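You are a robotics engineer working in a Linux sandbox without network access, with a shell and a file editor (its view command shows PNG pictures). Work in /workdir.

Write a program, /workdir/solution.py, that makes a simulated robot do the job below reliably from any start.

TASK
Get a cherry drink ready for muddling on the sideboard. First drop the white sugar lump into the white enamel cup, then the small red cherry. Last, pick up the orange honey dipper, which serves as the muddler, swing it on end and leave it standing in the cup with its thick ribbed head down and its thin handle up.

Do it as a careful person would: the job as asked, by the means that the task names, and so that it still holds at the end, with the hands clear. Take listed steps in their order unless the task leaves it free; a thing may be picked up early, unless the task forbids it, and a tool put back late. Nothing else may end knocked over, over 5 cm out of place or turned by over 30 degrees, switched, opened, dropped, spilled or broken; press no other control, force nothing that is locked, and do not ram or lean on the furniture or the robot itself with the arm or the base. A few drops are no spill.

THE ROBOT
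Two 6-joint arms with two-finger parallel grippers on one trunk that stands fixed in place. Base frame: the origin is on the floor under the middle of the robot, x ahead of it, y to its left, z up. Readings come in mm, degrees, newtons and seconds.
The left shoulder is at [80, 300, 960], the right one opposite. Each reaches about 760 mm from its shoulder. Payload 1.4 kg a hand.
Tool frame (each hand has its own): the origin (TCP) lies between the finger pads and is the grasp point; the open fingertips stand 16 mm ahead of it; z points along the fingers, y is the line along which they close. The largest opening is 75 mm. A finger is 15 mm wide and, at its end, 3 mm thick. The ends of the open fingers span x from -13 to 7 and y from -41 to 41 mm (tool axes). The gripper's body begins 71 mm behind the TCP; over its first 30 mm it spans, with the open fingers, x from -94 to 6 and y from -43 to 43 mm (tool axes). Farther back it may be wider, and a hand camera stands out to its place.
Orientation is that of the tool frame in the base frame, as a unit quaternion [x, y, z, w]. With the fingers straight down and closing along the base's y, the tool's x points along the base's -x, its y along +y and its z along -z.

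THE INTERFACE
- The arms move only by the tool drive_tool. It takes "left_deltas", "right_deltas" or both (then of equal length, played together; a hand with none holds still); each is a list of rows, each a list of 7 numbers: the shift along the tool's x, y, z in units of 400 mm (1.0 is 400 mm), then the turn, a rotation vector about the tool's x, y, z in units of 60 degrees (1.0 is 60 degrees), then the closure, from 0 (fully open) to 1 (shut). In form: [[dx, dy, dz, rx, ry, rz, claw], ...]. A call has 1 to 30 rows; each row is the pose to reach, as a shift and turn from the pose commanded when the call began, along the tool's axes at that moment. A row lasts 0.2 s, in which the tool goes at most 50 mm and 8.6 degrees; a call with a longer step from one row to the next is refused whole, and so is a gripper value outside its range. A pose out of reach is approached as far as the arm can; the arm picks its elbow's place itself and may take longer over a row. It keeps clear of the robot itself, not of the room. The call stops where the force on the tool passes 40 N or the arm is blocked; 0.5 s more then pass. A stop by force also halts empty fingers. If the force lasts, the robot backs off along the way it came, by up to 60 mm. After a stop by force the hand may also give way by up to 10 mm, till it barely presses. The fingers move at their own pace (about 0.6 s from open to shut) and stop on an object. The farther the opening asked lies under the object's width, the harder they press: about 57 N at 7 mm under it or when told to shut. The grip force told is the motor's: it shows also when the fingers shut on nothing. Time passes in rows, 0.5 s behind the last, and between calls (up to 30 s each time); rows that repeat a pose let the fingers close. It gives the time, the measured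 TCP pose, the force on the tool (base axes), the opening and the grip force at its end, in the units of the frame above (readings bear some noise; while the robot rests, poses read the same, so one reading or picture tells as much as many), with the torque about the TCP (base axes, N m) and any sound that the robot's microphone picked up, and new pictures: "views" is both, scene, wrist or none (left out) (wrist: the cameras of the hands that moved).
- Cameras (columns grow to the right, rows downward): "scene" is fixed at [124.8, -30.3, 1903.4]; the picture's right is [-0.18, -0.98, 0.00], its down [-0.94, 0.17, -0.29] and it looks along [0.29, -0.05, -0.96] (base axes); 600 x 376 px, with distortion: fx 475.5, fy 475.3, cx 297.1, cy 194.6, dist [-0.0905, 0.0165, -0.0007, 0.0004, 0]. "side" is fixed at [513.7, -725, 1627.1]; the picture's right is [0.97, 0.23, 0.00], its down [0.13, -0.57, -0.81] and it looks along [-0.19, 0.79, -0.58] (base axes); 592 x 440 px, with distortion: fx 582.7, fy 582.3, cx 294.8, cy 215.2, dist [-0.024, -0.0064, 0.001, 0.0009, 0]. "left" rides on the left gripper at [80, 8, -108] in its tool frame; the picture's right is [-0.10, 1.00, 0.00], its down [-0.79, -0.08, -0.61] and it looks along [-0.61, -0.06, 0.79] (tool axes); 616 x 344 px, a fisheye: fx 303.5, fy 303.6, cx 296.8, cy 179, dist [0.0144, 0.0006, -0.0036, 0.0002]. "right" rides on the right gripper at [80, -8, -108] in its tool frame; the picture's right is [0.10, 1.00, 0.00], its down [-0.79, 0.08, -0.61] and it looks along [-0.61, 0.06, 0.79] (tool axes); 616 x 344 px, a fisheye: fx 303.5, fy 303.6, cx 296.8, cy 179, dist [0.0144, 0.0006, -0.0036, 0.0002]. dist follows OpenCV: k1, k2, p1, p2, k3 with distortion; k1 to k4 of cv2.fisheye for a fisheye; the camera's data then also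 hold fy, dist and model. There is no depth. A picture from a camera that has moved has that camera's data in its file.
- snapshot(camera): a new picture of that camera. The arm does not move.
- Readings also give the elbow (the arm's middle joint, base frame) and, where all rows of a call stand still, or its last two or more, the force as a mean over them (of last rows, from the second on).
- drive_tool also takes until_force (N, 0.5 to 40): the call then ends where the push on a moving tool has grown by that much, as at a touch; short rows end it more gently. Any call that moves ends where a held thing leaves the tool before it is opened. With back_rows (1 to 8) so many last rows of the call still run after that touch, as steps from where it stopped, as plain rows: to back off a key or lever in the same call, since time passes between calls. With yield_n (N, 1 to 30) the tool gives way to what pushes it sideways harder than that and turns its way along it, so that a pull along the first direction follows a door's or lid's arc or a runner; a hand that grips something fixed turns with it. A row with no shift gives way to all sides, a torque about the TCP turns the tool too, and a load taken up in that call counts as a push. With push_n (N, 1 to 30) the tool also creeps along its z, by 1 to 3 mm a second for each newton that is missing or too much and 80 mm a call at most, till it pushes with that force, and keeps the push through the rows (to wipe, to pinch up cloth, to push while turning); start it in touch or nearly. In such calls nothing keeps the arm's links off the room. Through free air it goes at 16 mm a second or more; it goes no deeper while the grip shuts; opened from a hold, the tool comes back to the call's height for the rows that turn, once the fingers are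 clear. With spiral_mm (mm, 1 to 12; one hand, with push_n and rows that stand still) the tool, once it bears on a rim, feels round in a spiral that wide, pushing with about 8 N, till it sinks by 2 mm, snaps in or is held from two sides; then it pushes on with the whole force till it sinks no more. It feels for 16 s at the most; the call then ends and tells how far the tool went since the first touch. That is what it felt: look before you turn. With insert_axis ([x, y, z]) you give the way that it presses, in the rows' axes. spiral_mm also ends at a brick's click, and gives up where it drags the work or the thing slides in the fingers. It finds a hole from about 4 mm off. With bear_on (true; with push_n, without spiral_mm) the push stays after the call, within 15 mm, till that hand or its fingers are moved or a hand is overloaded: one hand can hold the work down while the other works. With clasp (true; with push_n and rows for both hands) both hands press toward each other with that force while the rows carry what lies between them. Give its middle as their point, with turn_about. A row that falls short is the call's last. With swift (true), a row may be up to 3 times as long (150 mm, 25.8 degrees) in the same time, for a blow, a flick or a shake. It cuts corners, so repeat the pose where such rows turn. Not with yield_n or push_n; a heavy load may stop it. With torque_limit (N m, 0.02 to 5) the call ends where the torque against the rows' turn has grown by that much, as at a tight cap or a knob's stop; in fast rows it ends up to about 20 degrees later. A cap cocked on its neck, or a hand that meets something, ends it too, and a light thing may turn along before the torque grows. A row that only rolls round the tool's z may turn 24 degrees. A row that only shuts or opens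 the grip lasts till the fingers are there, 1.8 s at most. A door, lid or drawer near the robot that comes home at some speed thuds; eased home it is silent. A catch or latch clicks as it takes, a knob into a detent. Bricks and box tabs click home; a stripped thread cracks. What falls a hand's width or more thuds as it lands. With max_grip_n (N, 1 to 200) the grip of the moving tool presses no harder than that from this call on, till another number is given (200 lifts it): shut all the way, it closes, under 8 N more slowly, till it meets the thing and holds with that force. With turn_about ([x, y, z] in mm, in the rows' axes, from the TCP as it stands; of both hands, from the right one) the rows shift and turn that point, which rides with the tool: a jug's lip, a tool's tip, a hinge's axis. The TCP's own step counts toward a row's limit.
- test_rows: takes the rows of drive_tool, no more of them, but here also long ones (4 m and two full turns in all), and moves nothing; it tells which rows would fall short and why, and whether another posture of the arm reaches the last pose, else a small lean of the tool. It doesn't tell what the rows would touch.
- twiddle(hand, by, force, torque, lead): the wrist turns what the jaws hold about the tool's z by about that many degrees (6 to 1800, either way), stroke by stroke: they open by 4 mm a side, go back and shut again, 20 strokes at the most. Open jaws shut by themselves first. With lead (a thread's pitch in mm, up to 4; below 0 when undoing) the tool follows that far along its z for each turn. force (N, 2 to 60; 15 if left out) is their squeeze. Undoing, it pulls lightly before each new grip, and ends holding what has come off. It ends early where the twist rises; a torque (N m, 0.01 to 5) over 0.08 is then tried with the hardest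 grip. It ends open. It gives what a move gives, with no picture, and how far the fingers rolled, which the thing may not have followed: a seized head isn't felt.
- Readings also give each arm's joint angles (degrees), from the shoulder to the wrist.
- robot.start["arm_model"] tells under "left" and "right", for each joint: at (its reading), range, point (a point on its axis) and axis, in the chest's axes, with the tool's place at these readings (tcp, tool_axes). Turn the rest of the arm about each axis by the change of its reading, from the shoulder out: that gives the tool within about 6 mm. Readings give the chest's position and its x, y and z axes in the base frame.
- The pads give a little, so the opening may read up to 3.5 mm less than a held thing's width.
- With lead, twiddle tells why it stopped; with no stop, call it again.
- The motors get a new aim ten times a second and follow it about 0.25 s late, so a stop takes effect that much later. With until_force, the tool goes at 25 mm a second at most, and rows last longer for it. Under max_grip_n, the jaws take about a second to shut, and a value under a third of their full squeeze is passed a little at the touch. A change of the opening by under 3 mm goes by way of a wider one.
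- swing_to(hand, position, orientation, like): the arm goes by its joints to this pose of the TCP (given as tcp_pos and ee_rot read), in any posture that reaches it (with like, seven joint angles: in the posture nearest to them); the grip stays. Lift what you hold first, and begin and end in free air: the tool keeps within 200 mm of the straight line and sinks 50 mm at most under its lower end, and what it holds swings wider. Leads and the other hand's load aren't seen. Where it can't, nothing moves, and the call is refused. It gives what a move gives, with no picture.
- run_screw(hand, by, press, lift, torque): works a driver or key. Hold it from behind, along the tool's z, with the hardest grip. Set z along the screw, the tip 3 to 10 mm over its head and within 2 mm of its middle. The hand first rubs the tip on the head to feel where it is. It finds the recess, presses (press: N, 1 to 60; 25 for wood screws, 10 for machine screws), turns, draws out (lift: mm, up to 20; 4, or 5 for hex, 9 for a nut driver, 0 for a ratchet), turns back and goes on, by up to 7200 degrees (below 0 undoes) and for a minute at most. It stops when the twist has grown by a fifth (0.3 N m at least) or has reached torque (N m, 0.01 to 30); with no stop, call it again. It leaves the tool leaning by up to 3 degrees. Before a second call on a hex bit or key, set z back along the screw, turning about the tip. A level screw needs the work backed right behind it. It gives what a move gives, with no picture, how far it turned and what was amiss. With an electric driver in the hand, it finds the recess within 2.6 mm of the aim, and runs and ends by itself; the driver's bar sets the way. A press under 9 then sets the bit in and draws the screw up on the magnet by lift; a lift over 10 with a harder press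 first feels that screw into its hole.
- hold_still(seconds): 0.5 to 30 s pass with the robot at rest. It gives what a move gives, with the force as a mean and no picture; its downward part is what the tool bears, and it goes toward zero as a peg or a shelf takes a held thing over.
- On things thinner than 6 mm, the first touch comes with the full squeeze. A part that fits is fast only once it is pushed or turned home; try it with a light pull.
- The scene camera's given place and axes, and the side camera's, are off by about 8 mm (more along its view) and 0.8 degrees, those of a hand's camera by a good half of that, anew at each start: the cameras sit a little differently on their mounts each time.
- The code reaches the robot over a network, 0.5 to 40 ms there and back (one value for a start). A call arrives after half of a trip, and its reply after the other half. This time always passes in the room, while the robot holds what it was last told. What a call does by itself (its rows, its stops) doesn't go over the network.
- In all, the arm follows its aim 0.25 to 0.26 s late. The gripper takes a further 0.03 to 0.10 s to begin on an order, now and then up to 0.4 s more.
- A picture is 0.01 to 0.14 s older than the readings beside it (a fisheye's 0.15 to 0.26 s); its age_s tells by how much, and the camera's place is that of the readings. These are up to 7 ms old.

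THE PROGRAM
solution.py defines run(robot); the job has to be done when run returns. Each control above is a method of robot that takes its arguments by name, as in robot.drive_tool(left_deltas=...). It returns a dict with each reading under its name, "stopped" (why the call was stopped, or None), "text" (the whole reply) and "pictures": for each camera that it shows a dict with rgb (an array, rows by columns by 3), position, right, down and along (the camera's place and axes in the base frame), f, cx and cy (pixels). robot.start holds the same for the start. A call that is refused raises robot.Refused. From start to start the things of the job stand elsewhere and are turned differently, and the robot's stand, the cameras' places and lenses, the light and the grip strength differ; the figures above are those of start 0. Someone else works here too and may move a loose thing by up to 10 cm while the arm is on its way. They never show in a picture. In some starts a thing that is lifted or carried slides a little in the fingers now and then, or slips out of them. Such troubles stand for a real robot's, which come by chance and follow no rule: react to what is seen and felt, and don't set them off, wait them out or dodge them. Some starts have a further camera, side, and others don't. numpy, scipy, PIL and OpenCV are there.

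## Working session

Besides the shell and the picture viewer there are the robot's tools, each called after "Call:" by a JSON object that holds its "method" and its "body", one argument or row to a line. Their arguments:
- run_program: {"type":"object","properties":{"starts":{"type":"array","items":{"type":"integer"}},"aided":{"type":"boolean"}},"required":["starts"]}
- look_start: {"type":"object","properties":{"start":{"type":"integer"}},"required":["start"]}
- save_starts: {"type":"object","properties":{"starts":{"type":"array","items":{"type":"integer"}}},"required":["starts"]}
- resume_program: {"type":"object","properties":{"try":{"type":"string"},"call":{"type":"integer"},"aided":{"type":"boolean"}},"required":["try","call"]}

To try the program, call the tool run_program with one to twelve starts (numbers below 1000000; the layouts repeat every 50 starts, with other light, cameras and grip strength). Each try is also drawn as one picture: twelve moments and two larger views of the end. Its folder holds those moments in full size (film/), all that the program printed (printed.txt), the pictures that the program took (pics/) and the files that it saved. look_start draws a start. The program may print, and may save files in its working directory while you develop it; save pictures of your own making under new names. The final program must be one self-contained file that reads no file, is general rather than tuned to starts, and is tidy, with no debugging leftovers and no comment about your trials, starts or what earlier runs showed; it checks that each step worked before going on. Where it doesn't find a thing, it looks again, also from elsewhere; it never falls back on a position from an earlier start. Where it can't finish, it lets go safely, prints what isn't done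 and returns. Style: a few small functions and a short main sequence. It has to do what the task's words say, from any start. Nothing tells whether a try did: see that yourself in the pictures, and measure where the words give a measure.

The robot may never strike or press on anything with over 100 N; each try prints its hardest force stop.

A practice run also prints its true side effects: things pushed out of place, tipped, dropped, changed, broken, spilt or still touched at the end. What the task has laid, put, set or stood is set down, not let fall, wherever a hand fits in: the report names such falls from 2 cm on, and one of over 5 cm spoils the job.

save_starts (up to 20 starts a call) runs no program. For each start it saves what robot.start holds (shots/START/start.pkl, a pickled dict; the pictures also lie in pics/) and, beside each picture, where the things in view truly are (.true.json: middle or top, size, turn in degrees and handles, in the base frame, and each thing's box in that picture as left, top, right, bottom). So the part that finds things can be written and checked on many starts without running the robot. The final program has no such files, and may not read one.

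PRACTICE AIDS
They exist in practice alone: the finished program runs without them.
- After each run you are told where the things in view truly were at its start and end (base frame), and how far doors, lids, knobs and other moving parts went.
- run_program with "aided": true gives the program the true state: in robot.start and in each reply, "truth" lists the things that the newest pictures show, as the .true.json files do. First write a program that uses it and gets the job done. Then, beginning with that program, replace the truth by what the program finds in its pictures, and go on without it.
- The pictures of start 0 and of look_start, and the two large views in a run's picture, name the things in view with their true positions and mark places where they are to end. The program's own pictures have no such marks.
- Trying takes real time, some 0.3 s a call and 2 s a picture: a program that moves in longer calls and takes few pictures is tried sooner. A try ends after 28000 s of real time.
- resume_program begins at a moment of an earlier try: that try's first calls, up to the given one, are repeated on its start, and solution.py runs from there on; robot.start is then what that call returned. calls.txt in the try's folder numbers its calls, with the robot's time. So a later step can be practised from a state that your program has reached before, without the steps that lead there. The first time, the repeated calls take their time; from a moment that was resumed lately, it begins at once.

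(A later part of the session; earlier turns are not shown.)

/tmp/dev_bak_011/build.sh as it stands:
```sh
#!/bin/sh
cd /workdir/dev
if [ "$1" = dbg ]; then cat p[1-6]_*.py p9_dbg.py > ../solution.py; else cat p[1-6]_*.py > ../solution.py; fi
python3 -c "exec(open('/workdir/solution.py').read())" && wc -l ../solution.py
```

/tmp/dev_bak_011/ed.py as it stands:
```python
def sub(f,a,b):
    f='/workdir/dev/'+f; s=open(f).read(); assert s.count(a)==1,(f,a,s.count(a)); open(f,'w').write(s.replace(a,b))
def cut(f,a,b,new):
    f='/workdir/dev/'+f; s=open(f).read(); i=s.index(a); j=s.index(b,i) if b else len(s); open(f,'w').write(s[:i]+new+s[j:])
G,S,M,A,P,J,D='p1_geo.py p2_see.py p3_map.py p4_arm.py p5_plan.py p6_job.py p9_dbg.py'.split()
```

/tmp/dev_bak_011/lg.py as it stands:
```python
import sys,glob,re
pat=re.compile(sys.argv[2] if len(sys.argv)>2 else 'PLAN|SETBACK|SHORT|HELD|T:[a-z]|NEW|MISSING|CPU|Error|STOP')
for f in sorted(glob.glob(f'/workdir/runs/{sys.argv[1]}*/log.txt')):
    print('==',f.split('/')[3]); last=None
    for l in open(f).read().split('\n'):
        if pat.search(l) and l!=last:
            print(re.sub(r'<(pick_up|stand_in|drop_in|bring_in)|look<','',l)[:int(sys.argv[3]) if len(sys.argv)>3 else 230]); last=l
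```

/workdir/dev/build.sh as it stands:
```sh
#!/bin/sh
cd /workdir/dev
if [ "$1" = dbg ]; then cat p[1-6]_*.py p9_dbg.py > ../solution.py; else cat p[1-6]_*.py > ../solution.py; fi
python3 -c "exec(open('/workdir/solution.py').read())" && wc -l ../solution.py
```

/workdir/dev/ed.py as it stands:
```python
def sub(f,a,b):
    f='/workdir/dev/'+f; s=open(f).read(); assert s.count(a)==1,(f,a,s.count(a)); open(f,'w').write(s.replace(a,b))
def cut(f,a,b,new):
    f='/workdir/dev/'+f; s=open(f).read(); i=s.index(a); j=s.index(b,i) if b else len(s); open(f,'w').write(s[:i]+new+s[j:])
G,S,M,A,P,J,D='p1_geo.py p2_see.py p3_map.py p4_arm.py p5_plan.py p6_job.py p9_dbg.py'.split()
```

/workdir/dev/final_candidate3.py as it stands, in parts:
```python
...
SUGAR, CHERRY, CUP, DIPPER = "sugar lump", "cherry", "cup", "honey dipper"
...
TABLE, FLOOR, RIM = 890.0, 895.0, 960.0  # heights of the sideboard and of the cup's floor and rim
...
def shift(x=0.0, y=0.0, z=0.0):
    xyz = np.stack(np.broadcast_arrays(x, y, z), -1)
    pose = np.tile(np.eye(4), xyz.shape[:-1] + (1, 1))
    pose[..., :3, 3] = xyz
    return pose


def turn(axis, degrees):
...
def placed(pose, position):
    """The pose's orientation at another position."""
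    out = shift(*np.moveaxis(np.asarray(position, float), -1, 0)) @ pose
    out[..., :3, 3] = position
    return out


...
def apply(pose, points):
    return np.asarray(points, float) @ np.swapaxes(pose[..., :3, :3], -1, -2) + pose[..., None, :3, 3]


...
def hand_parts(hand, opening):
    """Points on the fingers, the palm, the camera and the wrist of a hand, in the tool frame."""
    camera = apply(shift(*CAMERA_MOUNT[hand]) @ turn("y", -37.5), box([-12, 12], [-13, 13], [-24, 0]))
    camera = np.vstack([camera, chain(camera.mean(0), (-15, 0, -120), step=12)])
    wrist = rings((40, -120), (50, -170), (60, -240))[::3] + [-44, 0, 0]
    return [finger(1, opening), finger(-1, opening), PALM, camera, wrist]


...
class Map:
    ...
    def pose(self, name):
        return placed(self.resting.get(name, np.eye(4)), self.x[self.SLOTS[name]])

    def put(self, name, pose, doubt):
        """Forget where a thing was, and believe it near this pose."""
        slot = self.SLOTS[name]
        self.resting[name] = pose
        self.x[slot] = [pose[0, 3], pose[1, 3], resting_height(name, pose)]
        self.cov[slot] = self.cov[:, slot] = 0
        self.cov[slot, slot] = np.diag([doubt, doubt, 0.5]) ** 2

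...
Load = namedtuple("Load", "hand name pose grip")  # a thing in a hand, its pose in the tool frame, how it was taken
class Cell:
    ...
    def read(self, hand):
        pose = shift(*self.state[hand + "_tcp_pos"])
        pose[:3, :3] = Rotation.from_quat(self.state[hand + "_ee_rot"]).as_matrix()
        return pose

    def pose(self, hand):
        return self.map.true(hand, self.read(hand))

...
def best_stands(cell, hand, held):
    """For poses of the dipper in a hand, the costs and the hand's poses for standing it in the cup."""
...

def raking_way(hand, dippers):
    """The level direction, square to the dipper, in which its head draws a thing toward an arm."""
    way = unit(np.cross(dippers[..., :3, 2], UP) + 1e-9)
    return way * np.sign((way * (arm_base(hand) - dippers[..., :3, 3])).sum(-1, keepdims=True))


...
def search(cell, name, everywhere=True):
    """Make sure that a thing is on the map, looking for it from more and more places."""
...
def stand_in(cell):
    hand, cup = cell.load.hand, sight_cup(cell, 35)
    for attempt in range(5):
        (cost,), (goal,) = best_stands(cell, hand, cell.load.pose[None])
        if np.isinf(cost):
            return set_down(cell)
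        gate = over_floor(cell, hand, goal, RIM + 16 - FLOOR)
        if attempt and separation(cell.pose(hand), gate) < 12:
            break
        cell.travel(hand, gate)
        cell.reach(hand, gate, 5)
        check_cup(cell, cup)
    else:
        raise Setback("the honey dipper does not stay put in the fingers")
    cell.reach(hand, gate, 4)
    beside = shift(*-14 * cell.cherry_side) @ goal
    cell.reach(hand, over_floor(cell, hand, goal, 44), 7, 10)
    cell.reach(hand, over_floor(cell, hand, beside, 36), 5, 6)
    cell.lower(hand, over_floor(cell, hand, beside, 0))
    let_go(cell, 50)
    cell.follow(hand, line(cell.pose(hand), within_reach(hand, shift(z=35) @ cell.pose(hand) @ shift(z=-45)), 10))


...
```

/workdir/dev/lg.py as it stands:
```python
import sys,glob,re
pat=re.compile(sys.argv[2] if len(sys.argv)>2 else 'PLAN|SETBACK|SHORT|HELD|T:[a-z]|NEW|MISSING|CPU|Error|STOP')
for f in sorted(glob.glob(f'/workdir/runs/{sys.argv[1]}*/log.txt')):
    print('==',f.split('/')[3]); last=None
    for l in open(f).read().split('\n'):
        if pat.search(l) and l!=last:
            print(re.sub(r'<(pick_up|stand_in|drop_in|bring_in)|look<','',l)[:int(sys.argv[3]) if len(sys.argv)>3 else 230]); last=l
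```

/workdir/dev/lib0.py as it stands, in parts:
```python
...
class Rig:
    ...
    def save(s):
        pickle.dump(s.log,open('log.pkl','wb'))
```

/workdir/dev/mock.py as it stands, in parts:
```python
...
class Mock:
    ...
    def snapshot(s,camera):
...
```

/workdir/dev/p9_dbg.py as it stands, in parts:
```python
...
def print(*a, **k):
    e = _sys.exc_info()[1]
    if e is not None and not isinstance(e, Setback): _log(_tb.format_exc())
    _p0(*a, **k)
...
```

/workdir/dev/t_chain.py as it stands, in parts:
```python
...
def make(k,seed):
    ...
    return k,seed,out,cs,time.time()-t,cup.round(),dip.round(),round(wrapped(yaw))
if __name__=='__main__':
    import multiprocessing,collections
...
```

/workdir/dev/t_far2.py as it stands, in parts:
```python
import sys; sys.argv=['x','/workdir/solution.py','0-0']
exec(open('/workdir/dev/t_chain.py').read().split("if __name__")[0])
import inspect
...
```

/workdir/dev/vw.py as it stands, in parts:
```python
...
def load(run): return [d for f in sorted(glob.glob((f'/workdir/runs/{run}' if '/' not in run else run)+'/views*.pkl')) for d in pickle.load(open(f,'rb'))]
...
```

View /workdir/dev/a.jpg

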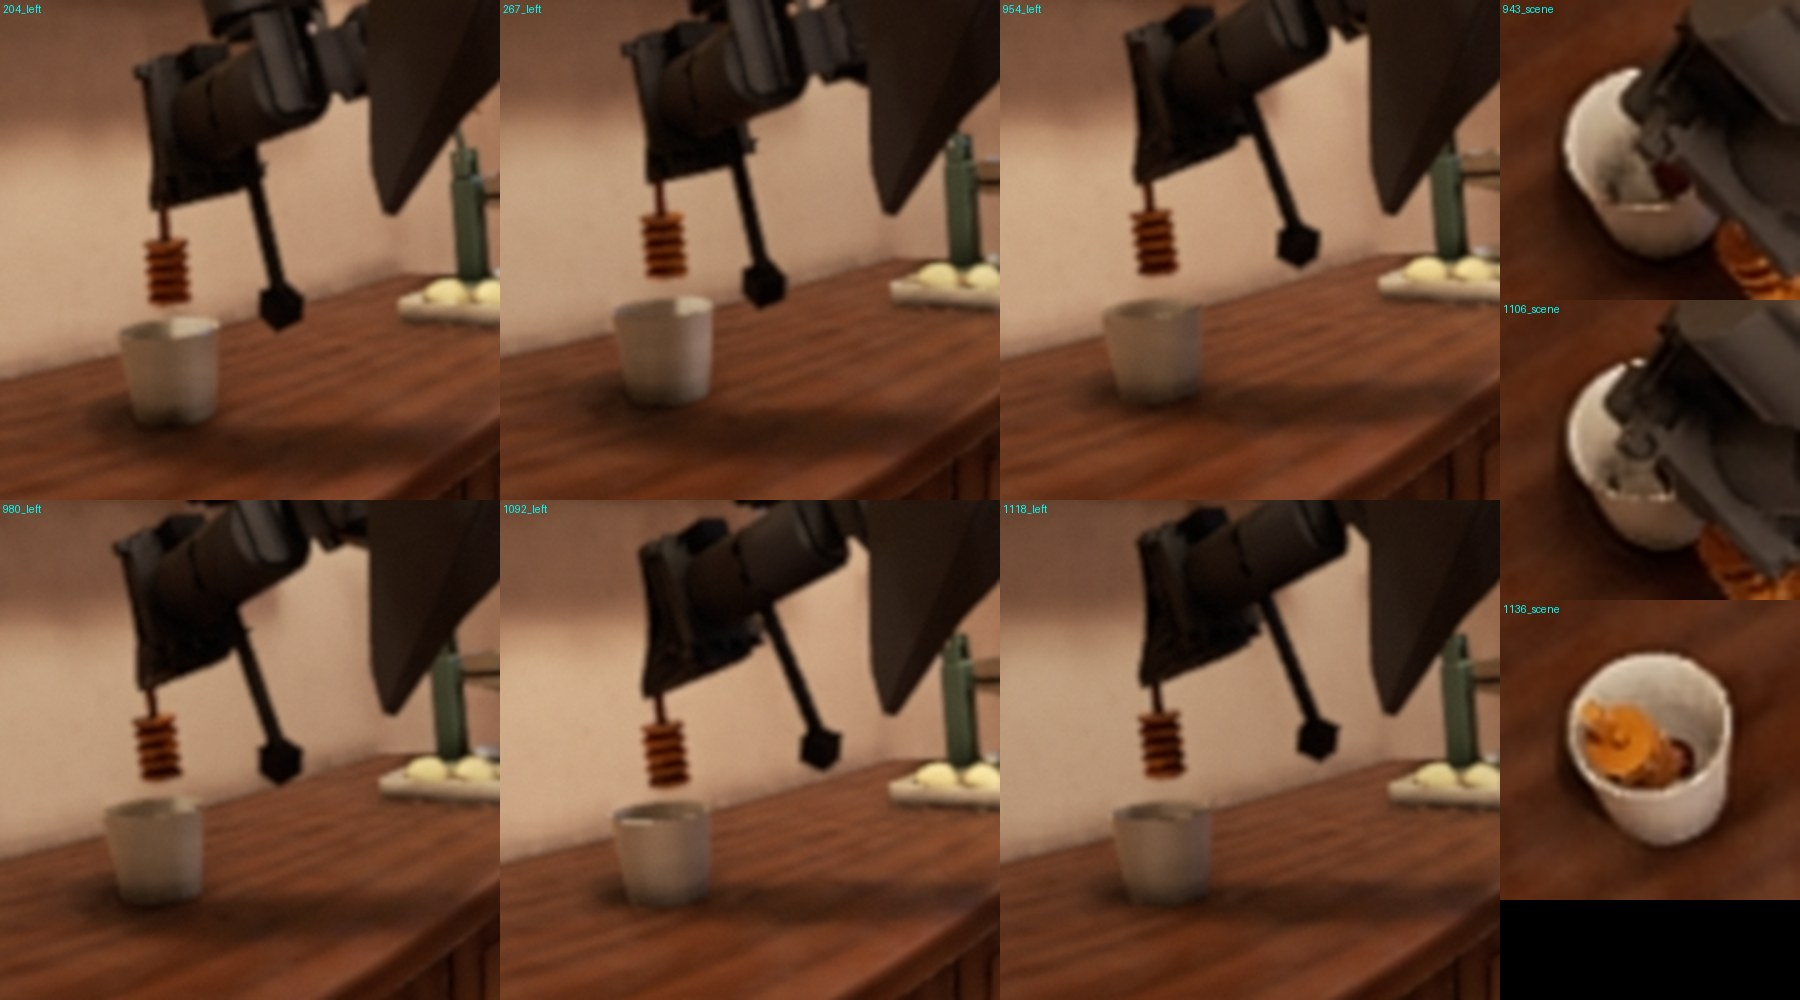

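```bash
cd /workdir; python3 dev/lg.py 044 '.' 200 | tail -36; echo; grep -h "^#" runs/03[78]_*/log.txt runs/031_*/log.txt | grep "stand_in" | python3 -c "
import sys,re,numpy as np
L=[np.linalg.norm([float(x) for x in re.search(r'lead \(([^)]*)\)',l).group(1).split()]) for l in sys.stdin if 'lead' in l and 'lower' not in l and 'travel' not in l]
print(len(L),np.percentile(L,[10,50,90,97,100]))"
```

```text
#60 t224 travel<take_hold r n19 at (448 -167 1008) err (-0.1 -1.2 0.8 0.8 -0.2 -0.6) lead (0 1 -2) el62 low 98.5 F (-1 0 -1) w 30.0 0.1  
#61 view19 scene take_hold T:
#63 view20 right take_hold T: side(0.2 -1.0) | Scup e0.3 s1.00 | Rhon e6.5 s0.87 | Rcup e5.6 s0.96
#64 t226 reach<take_hold r n3 at (459 -167 960) err (-0.0 2.3 1.1 0.7 -0.3 0.1) lead (-0 -2 -3) el71 low 50.6 F (2 2 3) w 27.9 0.1  
#66 view21 right take_hold T: | Rhon e2.0 s0.79 | Rcup e1.5 s0.93
#67 t228 reach<take_hold r n2 at (464 -171 931) err (-1.8 0.3 -0.3 0.0 0.1 0.1) lead (1 -2 -3) el75 low 21.3 F (-4 -2 0) w 27.9 0.0  
#69 view22 right take_hold T: | Rhon e0.5 s0.73
#70 t230 reach<take_hold r n1 at (468 -172 922) err (-0.2 0.3 2.6 -0.3 0.2 0.1) lead (2 -2 -4) el75 low 12.3 F (0 2 2) w 27.9 0.0  
#72 view23 right take_hold T: | Rhon e1.1 s0.76
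#73 t232 reach<take_hold r n1 at (470 -172 912) err (-0.4 0.1 0.8 -0.1 -0.3 0.1) lead (2 -2 -5) el77 low 2.4 F (-0 0 2) w 27.9 0.0  
#74 t233 set_opening<take_hold r n1 at (469 -173 911) err (-0.4 -0.3 -0.8 -0.1 -0.1 -0.0) lead (2 -2 -4) el77 low 3.2 F (-2 -0 0) w 9.4 50.0 {'max_grip_n': 70} 
#75 t235 rise r n8 at (473 -172 1053) err (3.6 0.5 -3.0 0.2 0.3 -0.0) lead (-0 -2 -1) el48 low 96.1 F (-2 -0 -1) w 9.4 49.9  
#77 t241 travel<sight_cup r n20 at (570 -32 1075) err (-0.7 -2.2 3.5 -0.5 -0.1 -0.3) lead (1 0 -4) el26 low 97.8 F (3 2 2) w 9.4 50.1  
#78 view24 scene check_cup<sight_cup T:hon(553 -44 1046 62 994)
#80 view25 right check_cup<sight_cup T:hon(553 -44 1045 62 994)
#82 view26 left check_cup<sight_cup T: | HELD was ang 16.1 grip(-4 -0 4) foot(-135 12 997) | HELD fit ang 6.1 grip(-4 -0 8) foot(-144 8 1001) | Lcup e0.9 s0.95
#84 t246 travel r n10 at (671 -55 1084) err (2.4 -2.0 9.4 0.7 -0.6 0.1) lead (-1 2 -7) el47 low 102.0 F (-3 -2 1) w 9.0 49.7  
#85 t247 reach r n2 at (669 -51 1061) err (-0.3 2.0 1.9 -0.0 -0.1 0.3) lead (-1 0 -9) el51 low 80.2 F (1 0 2) w 9.0 49.8  
#87 view27 right check_cup T:hon(670 -65 1029 96 978)
#89 view28 left check_cup T: | HELD was ang 6.1 grip(-4 -0 8) foot(-0 2 978) | HELD fit ang 6.1 grip(-3 -0 7) foot(-1 2 977) | Lcup e0.6 s0.90
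#90 t251 reach r n4 at (669 -53 1023) err (-1.1 -0.1 -0.3 -0.0 0.1 0.0) lead (-0 -0 -8) el57 low 42.2 F (2 1 2) w 9.0 49.5  
#91 t252 reach r n3 at (665 -42 1005) err (-2.1 -3.0 -10.3 -1.0 1.2 -0.0) lead (2 3 2) el57 low 26.6 F (-5 -4 0) w 9.0 49.7  
#92 t253 reach r n2 at (668 -38 1016) err (1.3 1.1 2.8 0.3 -0.6 -0.2) lead (1 2 -1) el55 low 34.2 F (3 1 1) w 9.0 50.4  
#93 t255 lower r n7 at (669 -38 995) err (2.0 0.6 15.3 1.2 -1.7 -0.2) lead (-2 1 -16) el59 low 10.0 F (1 1 3) w 9.0 50.1  
#94 t256 relax<lower r n1 at (669 -38 995) err (-0.8 0.6 -10.7 -0.5 0.5 0.1) lead (-1 0 -5) el59 low 9.7 F (1 0 -1) w 9.0 50.1  
#95 t257 set_opening<let_go r n1 at (669 -39 994) err (0.0 -0.4 -0.8 0.0 0.2 -0.2) lead (-1 1 -4) el59 low 9.3 F (0 0 1) w 50.4 0.1  
#96 t259 stand_in r n6 at (627 -32 1025) err (1.9 -0.8 -7.9 -0.6 0.6 0.3) lead (-2 2 4) el68 low 41.2 F (6 4 -0) w 50.4 0.1  
#97 t260 rise<recover r n6 at (627 -30 1132) err (-0.7 1.9 -1.7 -0.1 0.3 0.0) lead (-3 -1 5) el46 low 149.0 F (-6 -5 -5) w 50.4 0.1  
#99 t265 travel<park<search r n15 at (304 -244 1082) err (1.1 -0.8 4.3 -0.0 -1.0 -0.5) lead (-4 1 -3) el106 low 177.7 F (1 1 3) w 74.9 0.1  
#100 view29 scene search<is_in_cup T:hon(676 -41 959 94 906)
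#102 view30 left search<is_in_cup T:
#104 view31 right search<is_in_cup T: side(-0.9 0.3) | Scup e0.1 s1.00 | Lcup e0.8 s0.84 | Rcup e0.3 s0.85
   MISSING {'honey dipper'}
#106 view32 left is_in_cup T:
#108 view33 right is_in_cup T:
CPU 10

145 [ 2.44948974  4.58257569  9.63297263 12.86278407 16.24807681]
```

```bash
cd /workdir; grep -n snapshot runs/043_start606/calls.txt | awk '{print $1}' | cut -d: -f2 | tail -42 | tr '\n' ' '; echo; ls runs/043_start606/pics | grep png | sort -n | tail -42 | sed 's/.png//' | tr '\n' ' '; echo; sed -n '930,958p' runs/043_start606/calls.txt | tr '\n' ';'
```

```text
938 940 942 948 950 956 958 960 972 974 976 979 981 984 990 994 1004 1006 1008 1021 1023 1025 1028 1030 1033 1036 1039 1048 1050 1052 1060 1062 1076 1078 1080 1086 1088 1106 1108 1110 1112 1114 
968_scene 970_right 972_left 978_right 980_left 986_scene 988_left 990_right 1002_scene 1004_left 1006_right 1009_scene 1011_right 1014_right 1020_right 1024_right 1034_scene 1036_left 1038_right 1051_scene 1053_left 1055_right 1058_scene 1060_right 1063_right 1066_right 1069_right 1078_scene 1080_right 1082_left 1090_right 1092_left 1106_scene 1108_right 1110_left 1116_right 1118_left 1136_scene 1138_left 1140_right 1142_left 1144_right 
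930 999.1 s drive_tool;931 1000.6 s drive_tool;932 1001.8 s drive_tool;933 1003.8 s hold_still;934 1004.9 s drive_tool;935 1005.8 s drive_tool;936 1006.5 s swing_to;937 1009.1 s drive_tool;938 1009.1 s snapshot;939 1010.1 s hold_still;940 1010.1 s snapshot;941 1011.1 s hold_still;942 1011.1 s snapshot;943 1012.2 s swing_to;944 1014.7 s drive_tool;945 1015.4 s drive_tool;946 1016.1 s drive_tool;947 1017.1 s hold_still;948 1017.1 s snapshot;949 1018.2 s hold_still;950 1018.2 s snapshot;951 1020.3 s swing_to;952 1021.6 s drive_tool;953 1022.4 s drive_tool;954 1023.1 s swing_to;955 1028.6 s drive_tool;956 1028.6 s snapshot;957 1029.6 s hold_still;958 1029.6 s snapshot;
```

```bash
cd /workdir; sed -n '912,938p;1050,1077p' runs/043_start606/calls.txt | tr '\n' ';'; cat > solution.py <<'E'
def run(robot):
    s = robot.start
    print({k: v for k, v in s.items() if k.startswith("right_")})
    for cam in ("scene", "left", "right"):
        r = robot.snapshot(camera=cam)
        print(cam, [(t["name"], t["centre"], t.get("tilt"), t.get("foot_top_z")) for t in r["truth"] if t["name"] in ("honey dipper", "enamel cup", "cherry", "sugar lump")])
E
```

```text
912 985.3 s drive_tool;913 985.3 s snapshot;914 986.3 s hold_still;915 986.3 s snapshot;916 987.3 s hold_still;917 987.3 s snapshot;918 988.4 s swing_to;919 990.6 s drive_tool;920 991.3 s drive_tool;921 992.3 s hold_still;922 992.3 s snapshot;923 993.3 s hold_still;924 993.3 s snapshot;925 994.5 s drive_tool;926 995.2 s drive_tool;927 996.6 s drive_tool;928 997.5 s drive_tool;929 998.4 s drive_tool;930 999.1 s drive_tool;931 1000.6 s drive_tool;932 1001.8 s drive_tool;933 1003.8 s hold_still;934 1004.9 s drive_tool;935 1005.8 s drive_tool;936 1006.5 s swing_to;937 1009.1 s drive_tool;938 1009.1 s snapshot;1050 1126.1 s snapshot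;1051 1127.1 s hold_still;1052 1127.1 s snapshot;1053 1128.1 s swing_to;1054 1130.0 s drive_tool;1055 1130.7 s drive_tool;1056 1131.5 s drive_tool;1057 1132.2 s drive_tool;1058 1132.9 s drive_tool;1059 1133.9 s hold_still;1060 1133.9 s snapshot;1061 1134.9 s hold_still;1062 1134.9 s snapshot;1063 1136.1 s drive_tool;1064 1137.4 s drive_tool;1065 1138.3 s drive_tool;1066 1139.0 s drive_tool;1067 1139.8 s drive_tool;1068 1141.1 s drive_tool;1069 1142.2 s drive_tool;1070 1143.1 s drive_tool;1071 1145.1 s hold_still;1072 1146.3 s drive_tool;1073 1147.3 s drive_tool;1074 1148.0 s swing_to;1075 1150.1 s drive_tool;1076 1150.1 s snapshot;1077 1151.2 s hold_still;
```

Call:
{"method": "resume_program", "body": {
  "try": "043_start606",
  "call": 1067,
  "aided": true
}}

```text
start 606: the program ran to its end; ended at 1140 s after 3 calls; force stops 0; side effects: honey dipper is still touched; picture: runs/045_start606/film.png
truly, at the start (base frame, mm): sugar lump middle [554.0, 25.0, 896.0], turned -75.0 degrees; enamel cup middle [670.0, -57.0, 925.0], turned -107.0 degrees; cherry middle [534.0, 171.0, 900.0], turned -169.0 degrees; honey dipper middle [476.0, -205.0, 906.0], turned 114.0 degrees; boiled potato middle [536.0, -440.0, 913.0], turned 72.0 degrees; boiled potato dish middle [596.0, -440.0, 902.0], turned -90.0 degrees; boiled potato middle [596.0, -440.0, 913.0], turned 99.0 degrees; right sideboard drawer middle [588.0, -420.0, 774.0], slid to 0.0 (shut 0.0, open 256.0); left sideboard drawer middle [588.0, 120.0, 774.0], slid to 0.0 (shut 0.0, open 256.0); boiled potato middle [656.0, -440.0, 913.0], turned 81.0 degrees; ricer saucer middle [613.0, -590.0, 910.0], turned -90.0 degrees; potato ricer middle [629.0, -590.0, 983.0], turned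 -90.0 degrees
truly, at the end (base frame, mm): sugar lump middle [679.0, -50.0, 900.0], turned -96.0 degrees; enamel cup middle [670.0, -59.0, 925.0], turned -102.0 degrees; cherry middle [674.0, -69.0, 904.0], turned 57.0 degrees; honey dipper middle [678.0, -72.0, 1007.0], turned 165.0 degrees; left sideboard drawer middle [588.0, 120.0, 774.0], slid to 0.0 (shut 0.0, open 256.0); nutmeg drawer middle [804.0, -35.0, 1358.0], slid to 0.0 (shut 0.0, open 98.0); cinnamon drawer middle [804.0, -150.0, 1358.0], slid to 0.0 (shut 0.0, open 98.0); bay leaf drawer middle [804.0, 80.0, 1358.0], slid to 0.0 (shut 0.0, open 98.0); boiled potato middle [656.0, -440.0, 913.0], turned 81.0 degrees; boiled potato middle [596.0, -440.0, 913.0], turned 99.0 degrees; star anise drawer middle [804.0, -265.0, 1358.0], slid to 0.0 (shut 0.0, open 98.0); boiled potato dish middle [596.0, -440.0, 902.0], turned -90.0 degrees; boiled potato middle [536.0, -440.0, 913.0], turned 72.0 degrees; liquorice root drawer middle [804.0, -150.0, 1438.0], slid to 0.0 (shut 0.0, open 98.0); right sideboard drawer middle [588.0, -420.0, 774.0], slid to 0.0 (shut 0.0, open 256.0); dried chilli drawer middle [804.0, 80.0, 1438.0], slid to 0.0 (shut 0.0, open 98.0)
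truly, parts that move: right sideboard drawer slides from 0 (shut) to 256 (open) mm: 0 at the start, 0 to 0 on the way, 0 at the end; left sideboard drawer slides from 0 (shut) to 256 (open) mm: 0 at the start, 0 to 0 on the way, 0 at the end; nutmeg drawer slides from 0 (shut) to 98 (open) mm: 0 at the start, 0 to 0 on the way, 0 at the end; cinnamon drawer slides from 0 (shut) to 98 (open) mm: 0 at the start, 0 to 0 on the way, 0 at the end; bay leaf drawer slides from 0 (shut) to 98 (open) mm: 0 at the start, 0 to 0 on the way, 0 at the end; stock cube drawer slides from 0 (shut) to 98 (open) mm: 0 at the start, 0 to 0 on the way, 0 at the end; star anise drawer slides from 0 (shut) to 98 (open) mm: 0 at the start, 0 to 0 on the way, 0 at the end; liquorice root drawer slides from 0 (shut) to 98 (open) mm: 0 at the start, 0 to 0 on the way, 0 at the end
{'right_tcp_pos': [676.9, -70.7, 1028.0], 'right_ee_rot': [-0.046, 0.76, 0.014, 0.648], 'right_ft_force': [-5.9, -3.6, 1.3], 'right_ft_torque': [-0.04, -0.03, 0.04], 'right_gripper_width': 9.4, 'right_grasp_force': 49.9, 'right_joint angles': [25.4, 40.0, 0.0, 75.5, -15.6, 110.5, 1.3], 'right_elbow': [231.5, -219.2, 1159.5]}
scene [('sugar lump', [679.0, -50.0, 900.0], 1, [894.0, 906.0]), ('enamel cup', [670.0, -59.0, 925.0], 1, [890.0, 961.0]), ('cherry', [674.0, -69.0, 904.0], 15, [890.0, 918.0]), ('honey dipper', [678.0, -72.0, 1007.0], 99, [955.0, 1060.0])]
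left [('sugar lump', [679.0, -50.0, 900.0], 1, [894.0, 906.0]), ('enamel cup', [670.0, -59.0, 925.0], 1, [890.0, 961.0]), ('cherry', [674.0, -69.0, 904.0], 15, [890.0, 918.0]), ('honey dipper', [678.0, -72.0, 1007.0], 99, [955.0, 1060.0])]
right [('sugar lump', [679.0, -50.0, 900.0], 1, [894.0, 906.0]), ('enamel cup', [670.0, -59.0, 925.0], 1, [890.0, 961.0]), ('cherry', [674.0, -69.0, 904.0], 15, [890.0, 918.0]), ('honey dipper', [678.0, -72.0, 1007.0], 99, [955.0, 1060.0])]
```

```bash
cd /workdir; cp dev/final_candidate3.py solution.py; ls runs/045*/pics | tail
```

```text
1131_scene.json
1131_scene.png
1132_left.json
1132_left.png
1133_right.json
1133_right.png
```

```bash
cd /workdir; cmp solution.py dev/final_candidate3.py && echo same; python3 -c "
from PIL import Image, ImageDraw
W=Image.new('RGB',(1200,600))
t=Image.open('runs/045_start606/pics/1132_left.png').convert('RGB').rotate(180).crop((240,130,440,330)).resize((600,600),Image.LANCZOS); W.paste(t,(0,0))
t=Image.open('runs/045_start606/pics/1133_right.png').convert('RGB').rotate(180); W.paste(t,(600,0))
W.save('dev/a.jpg',quality=88)"
```

```text
same
```

View /workdir/dev/a.jpg

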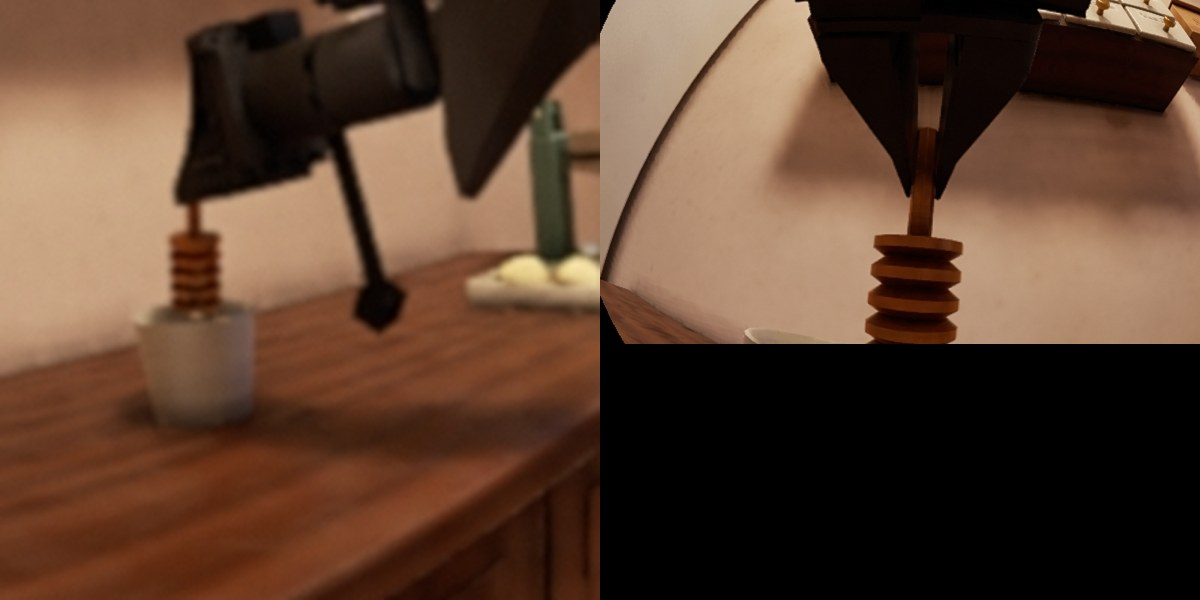

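```bash
cd /workdir; cp dev/v4/p*.py dev/ 2>/dev/null; python3 - <<'E'
import sys; sys.path.insert(0,'/workdir/dev')
from ed import *
sub(P,'''def raking_way(hand, dippers):''','''def stand_of_load(cell):
    """The cost and the hand's pose for standing its dipper in the cup: upright or else leaning as little as it can."""
    hand, _, held, _ = cell.load
    costs, poses = best_stands(cell, hand, placed(turn("y", np.array([0, 5, -5, 10, -10])) @ held, held[:3, 3]))
    first = np.isfinite(costs).argmax()
    return costs[first], poses[first]


def raking_way(hand, dippers):''')
sub(J,'''        (cost,), (goal,) = best_stands(cell, hand, cell.load.pose[None])
''','''        cost, goal = stand_of_load(cell)
''')
E
sh dev/build.sh; diff solution.py dev/final_candidate3.py; awk 'length>120' solution.py | wc -l
cat > dev/t_lean.py <<'E'
import sys; sys.argv=['x','/workdir/solution.py','0-0']
exec(open('/workdir/dev/t_chain.py').read().split("if __name__")[0])
cell,cup,dip,yaw=make(6,0)
for cp in ((670,-57),(560,-100),(720,-20)):
    cell.map.put(CUP,shift(*cp),1)
    out=[]
    for ang in range(-12,60,3):
        H=shift(-4,0,6)@turn('y',-ang)@turn('y',-90)@shift(z=-61)
        cell.load=Load('right',DIPPER,H,None); t=time.time()
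        c,g=stand_of_load(cell); D=g@H
        (c0,),(g0,)=best_stands(cell,'right',H[None])
        assert np.isinf(c0) or np.allclose(g,g0)
        low=apply(g,np.vstack(hand_parts('right',16)))[:,2].min()-TABLE
        out.append('%d:%.1f/low%.0f/lean%.0f/off%.0f'%(ang,c,low,np.degrees(np.arccos(min(D[2,2],1))),np.linalg.norm(D[:2,3]-cp)))
    print(cp,' '.join(out),time.time()-t)
E
python3 dev/t_lean.py
```

```text
1488 ../solution.py
1003,1010d1002
< def stand_of_load(cell):
<     """The cost and the hand's pose for standing its dipper in the cup: upright or else leaning as little as it can."""
<     hand, _, held, _ = cell.load
<     costs, poses = best_stands(cell, hand, placed(turn("y", np.array([0, 5, -5, 10, -10])) @ held, held[:3, 3]))
<     first = np.isfinite(costs).argmax()
<     return costs[first], poses[first]
< 
< 
1351c1343
<         cost, goal = stand_of_load(cell)
---
>         (cost,), (goal,) = best_stands(cell, hand, cell.load.pose[None])
0
(670, -57) -12:inf/low-40/lean0/off0 -9:inf/low-34/lean0/off0 -6:inf/low-29/lean0/off0 -3:0.4/low-1/lean10/off0 0:0.1/low6/lean10/off0 3:0.2/low2/lean5/off0 6:0.5/low-2/lean0/off0 9:0.3/low5/lean0/off0 12:0.1/low12/lean0/off0 15:0.0/low20/lean0/off0 18:0.0/low28/lean0/off0 21:0.0/low36/lean0/off0 24:0.0/low44/lean0/off0 27:0.3/low53/lean0/off0 30:0.0/low47/lean5/off0 33:0.2/low55/lean5/off0 36:4.3/low64/lean5/off0 39:0.2/low57/lean10/off0 42:3.6/low66/lean10/off0 45:inf/low78/lean0/off0 48:inf/low78/lean0/off0 51:inf/low78/lean0/off0 54:inf/low78/lean0/off0 57:inf/low78/lean0/off0 0.0026836395263671875
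(560, -100) -12:inf/low-40/lean0/off0 -9:inf/low-34/lean0/off0 -6:inf/low-29/lean0/off0 -3:0.4/low-1/lean10/off0 0:0.1/low6/lean10/off0 3:0.2/low2/lean5/off0 6:0.5/low-2/lean0/off0 9:0.3/low5/lean0/off0 12:0.1/low12/lean0/off0 15:0.0/low20/lean0/off0 18:0.0/low28/lean0/off0 21:0.0/low36/lean0/off0 24:0.0/low44/lean0/off0 27:0.0/low53/lean0/off0 30:0.0/low61/lean0/off0 33:0.0/low70/lean0/off0 36:0.0/low78/lean0/off0 39:0.0/low78/lean0/off0 42:0.0/low78/lean0/off0 45:0.0/low78/lean0/off0 48:0.0/low78/lean0/off0 51:0.5/low78/lean0/off0 54:0.0/low78/lean5/off0 57:0.5/low78/lean5/off0 0.0027980804443359375
(720, -20) -12:inf/low-40/lean0/off0 -9:inf/low-34/lean0/off0 -6:inf/low-29/lean0/off0 -3:0.5/low-1/lean10/off0 0:0.2/low6/lean10/off0 3:0.3/low2/lean5/off0 6:0.1/low10/lean5/off0 9:0.3/low5/lean0/off0 12:0.1/low12/lean0/off0 15:0.0/low20/lean0/off0 18:0.0/low28/lean0/off0 21:0.2/low36/lean0/off0 24:2.0/low44/lean0/off0 27:0.2/low39/lean5/off0 30:0.9/low47/lean5/off0 33:0.2/low41/lean10/off0 36:0.7/low49/lean10/off0 39:inf/low78/lean0/off0 42:inf/low78/lean0/off0 45:inf/low78/lean0/off0 48:inf/low78/lean0/off0 51:inf/low78/lean0/off0 54:inf/low78/lean0/off0 57:inf/low78/lean0/off0 0.0027844905853271484
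```

```bash
cd /workdir; cp solution.py dev/final_candidate4.py; mkdir -p dev/v5; cp dev/p*.py dev/v5/
```

```text
(no output)
```

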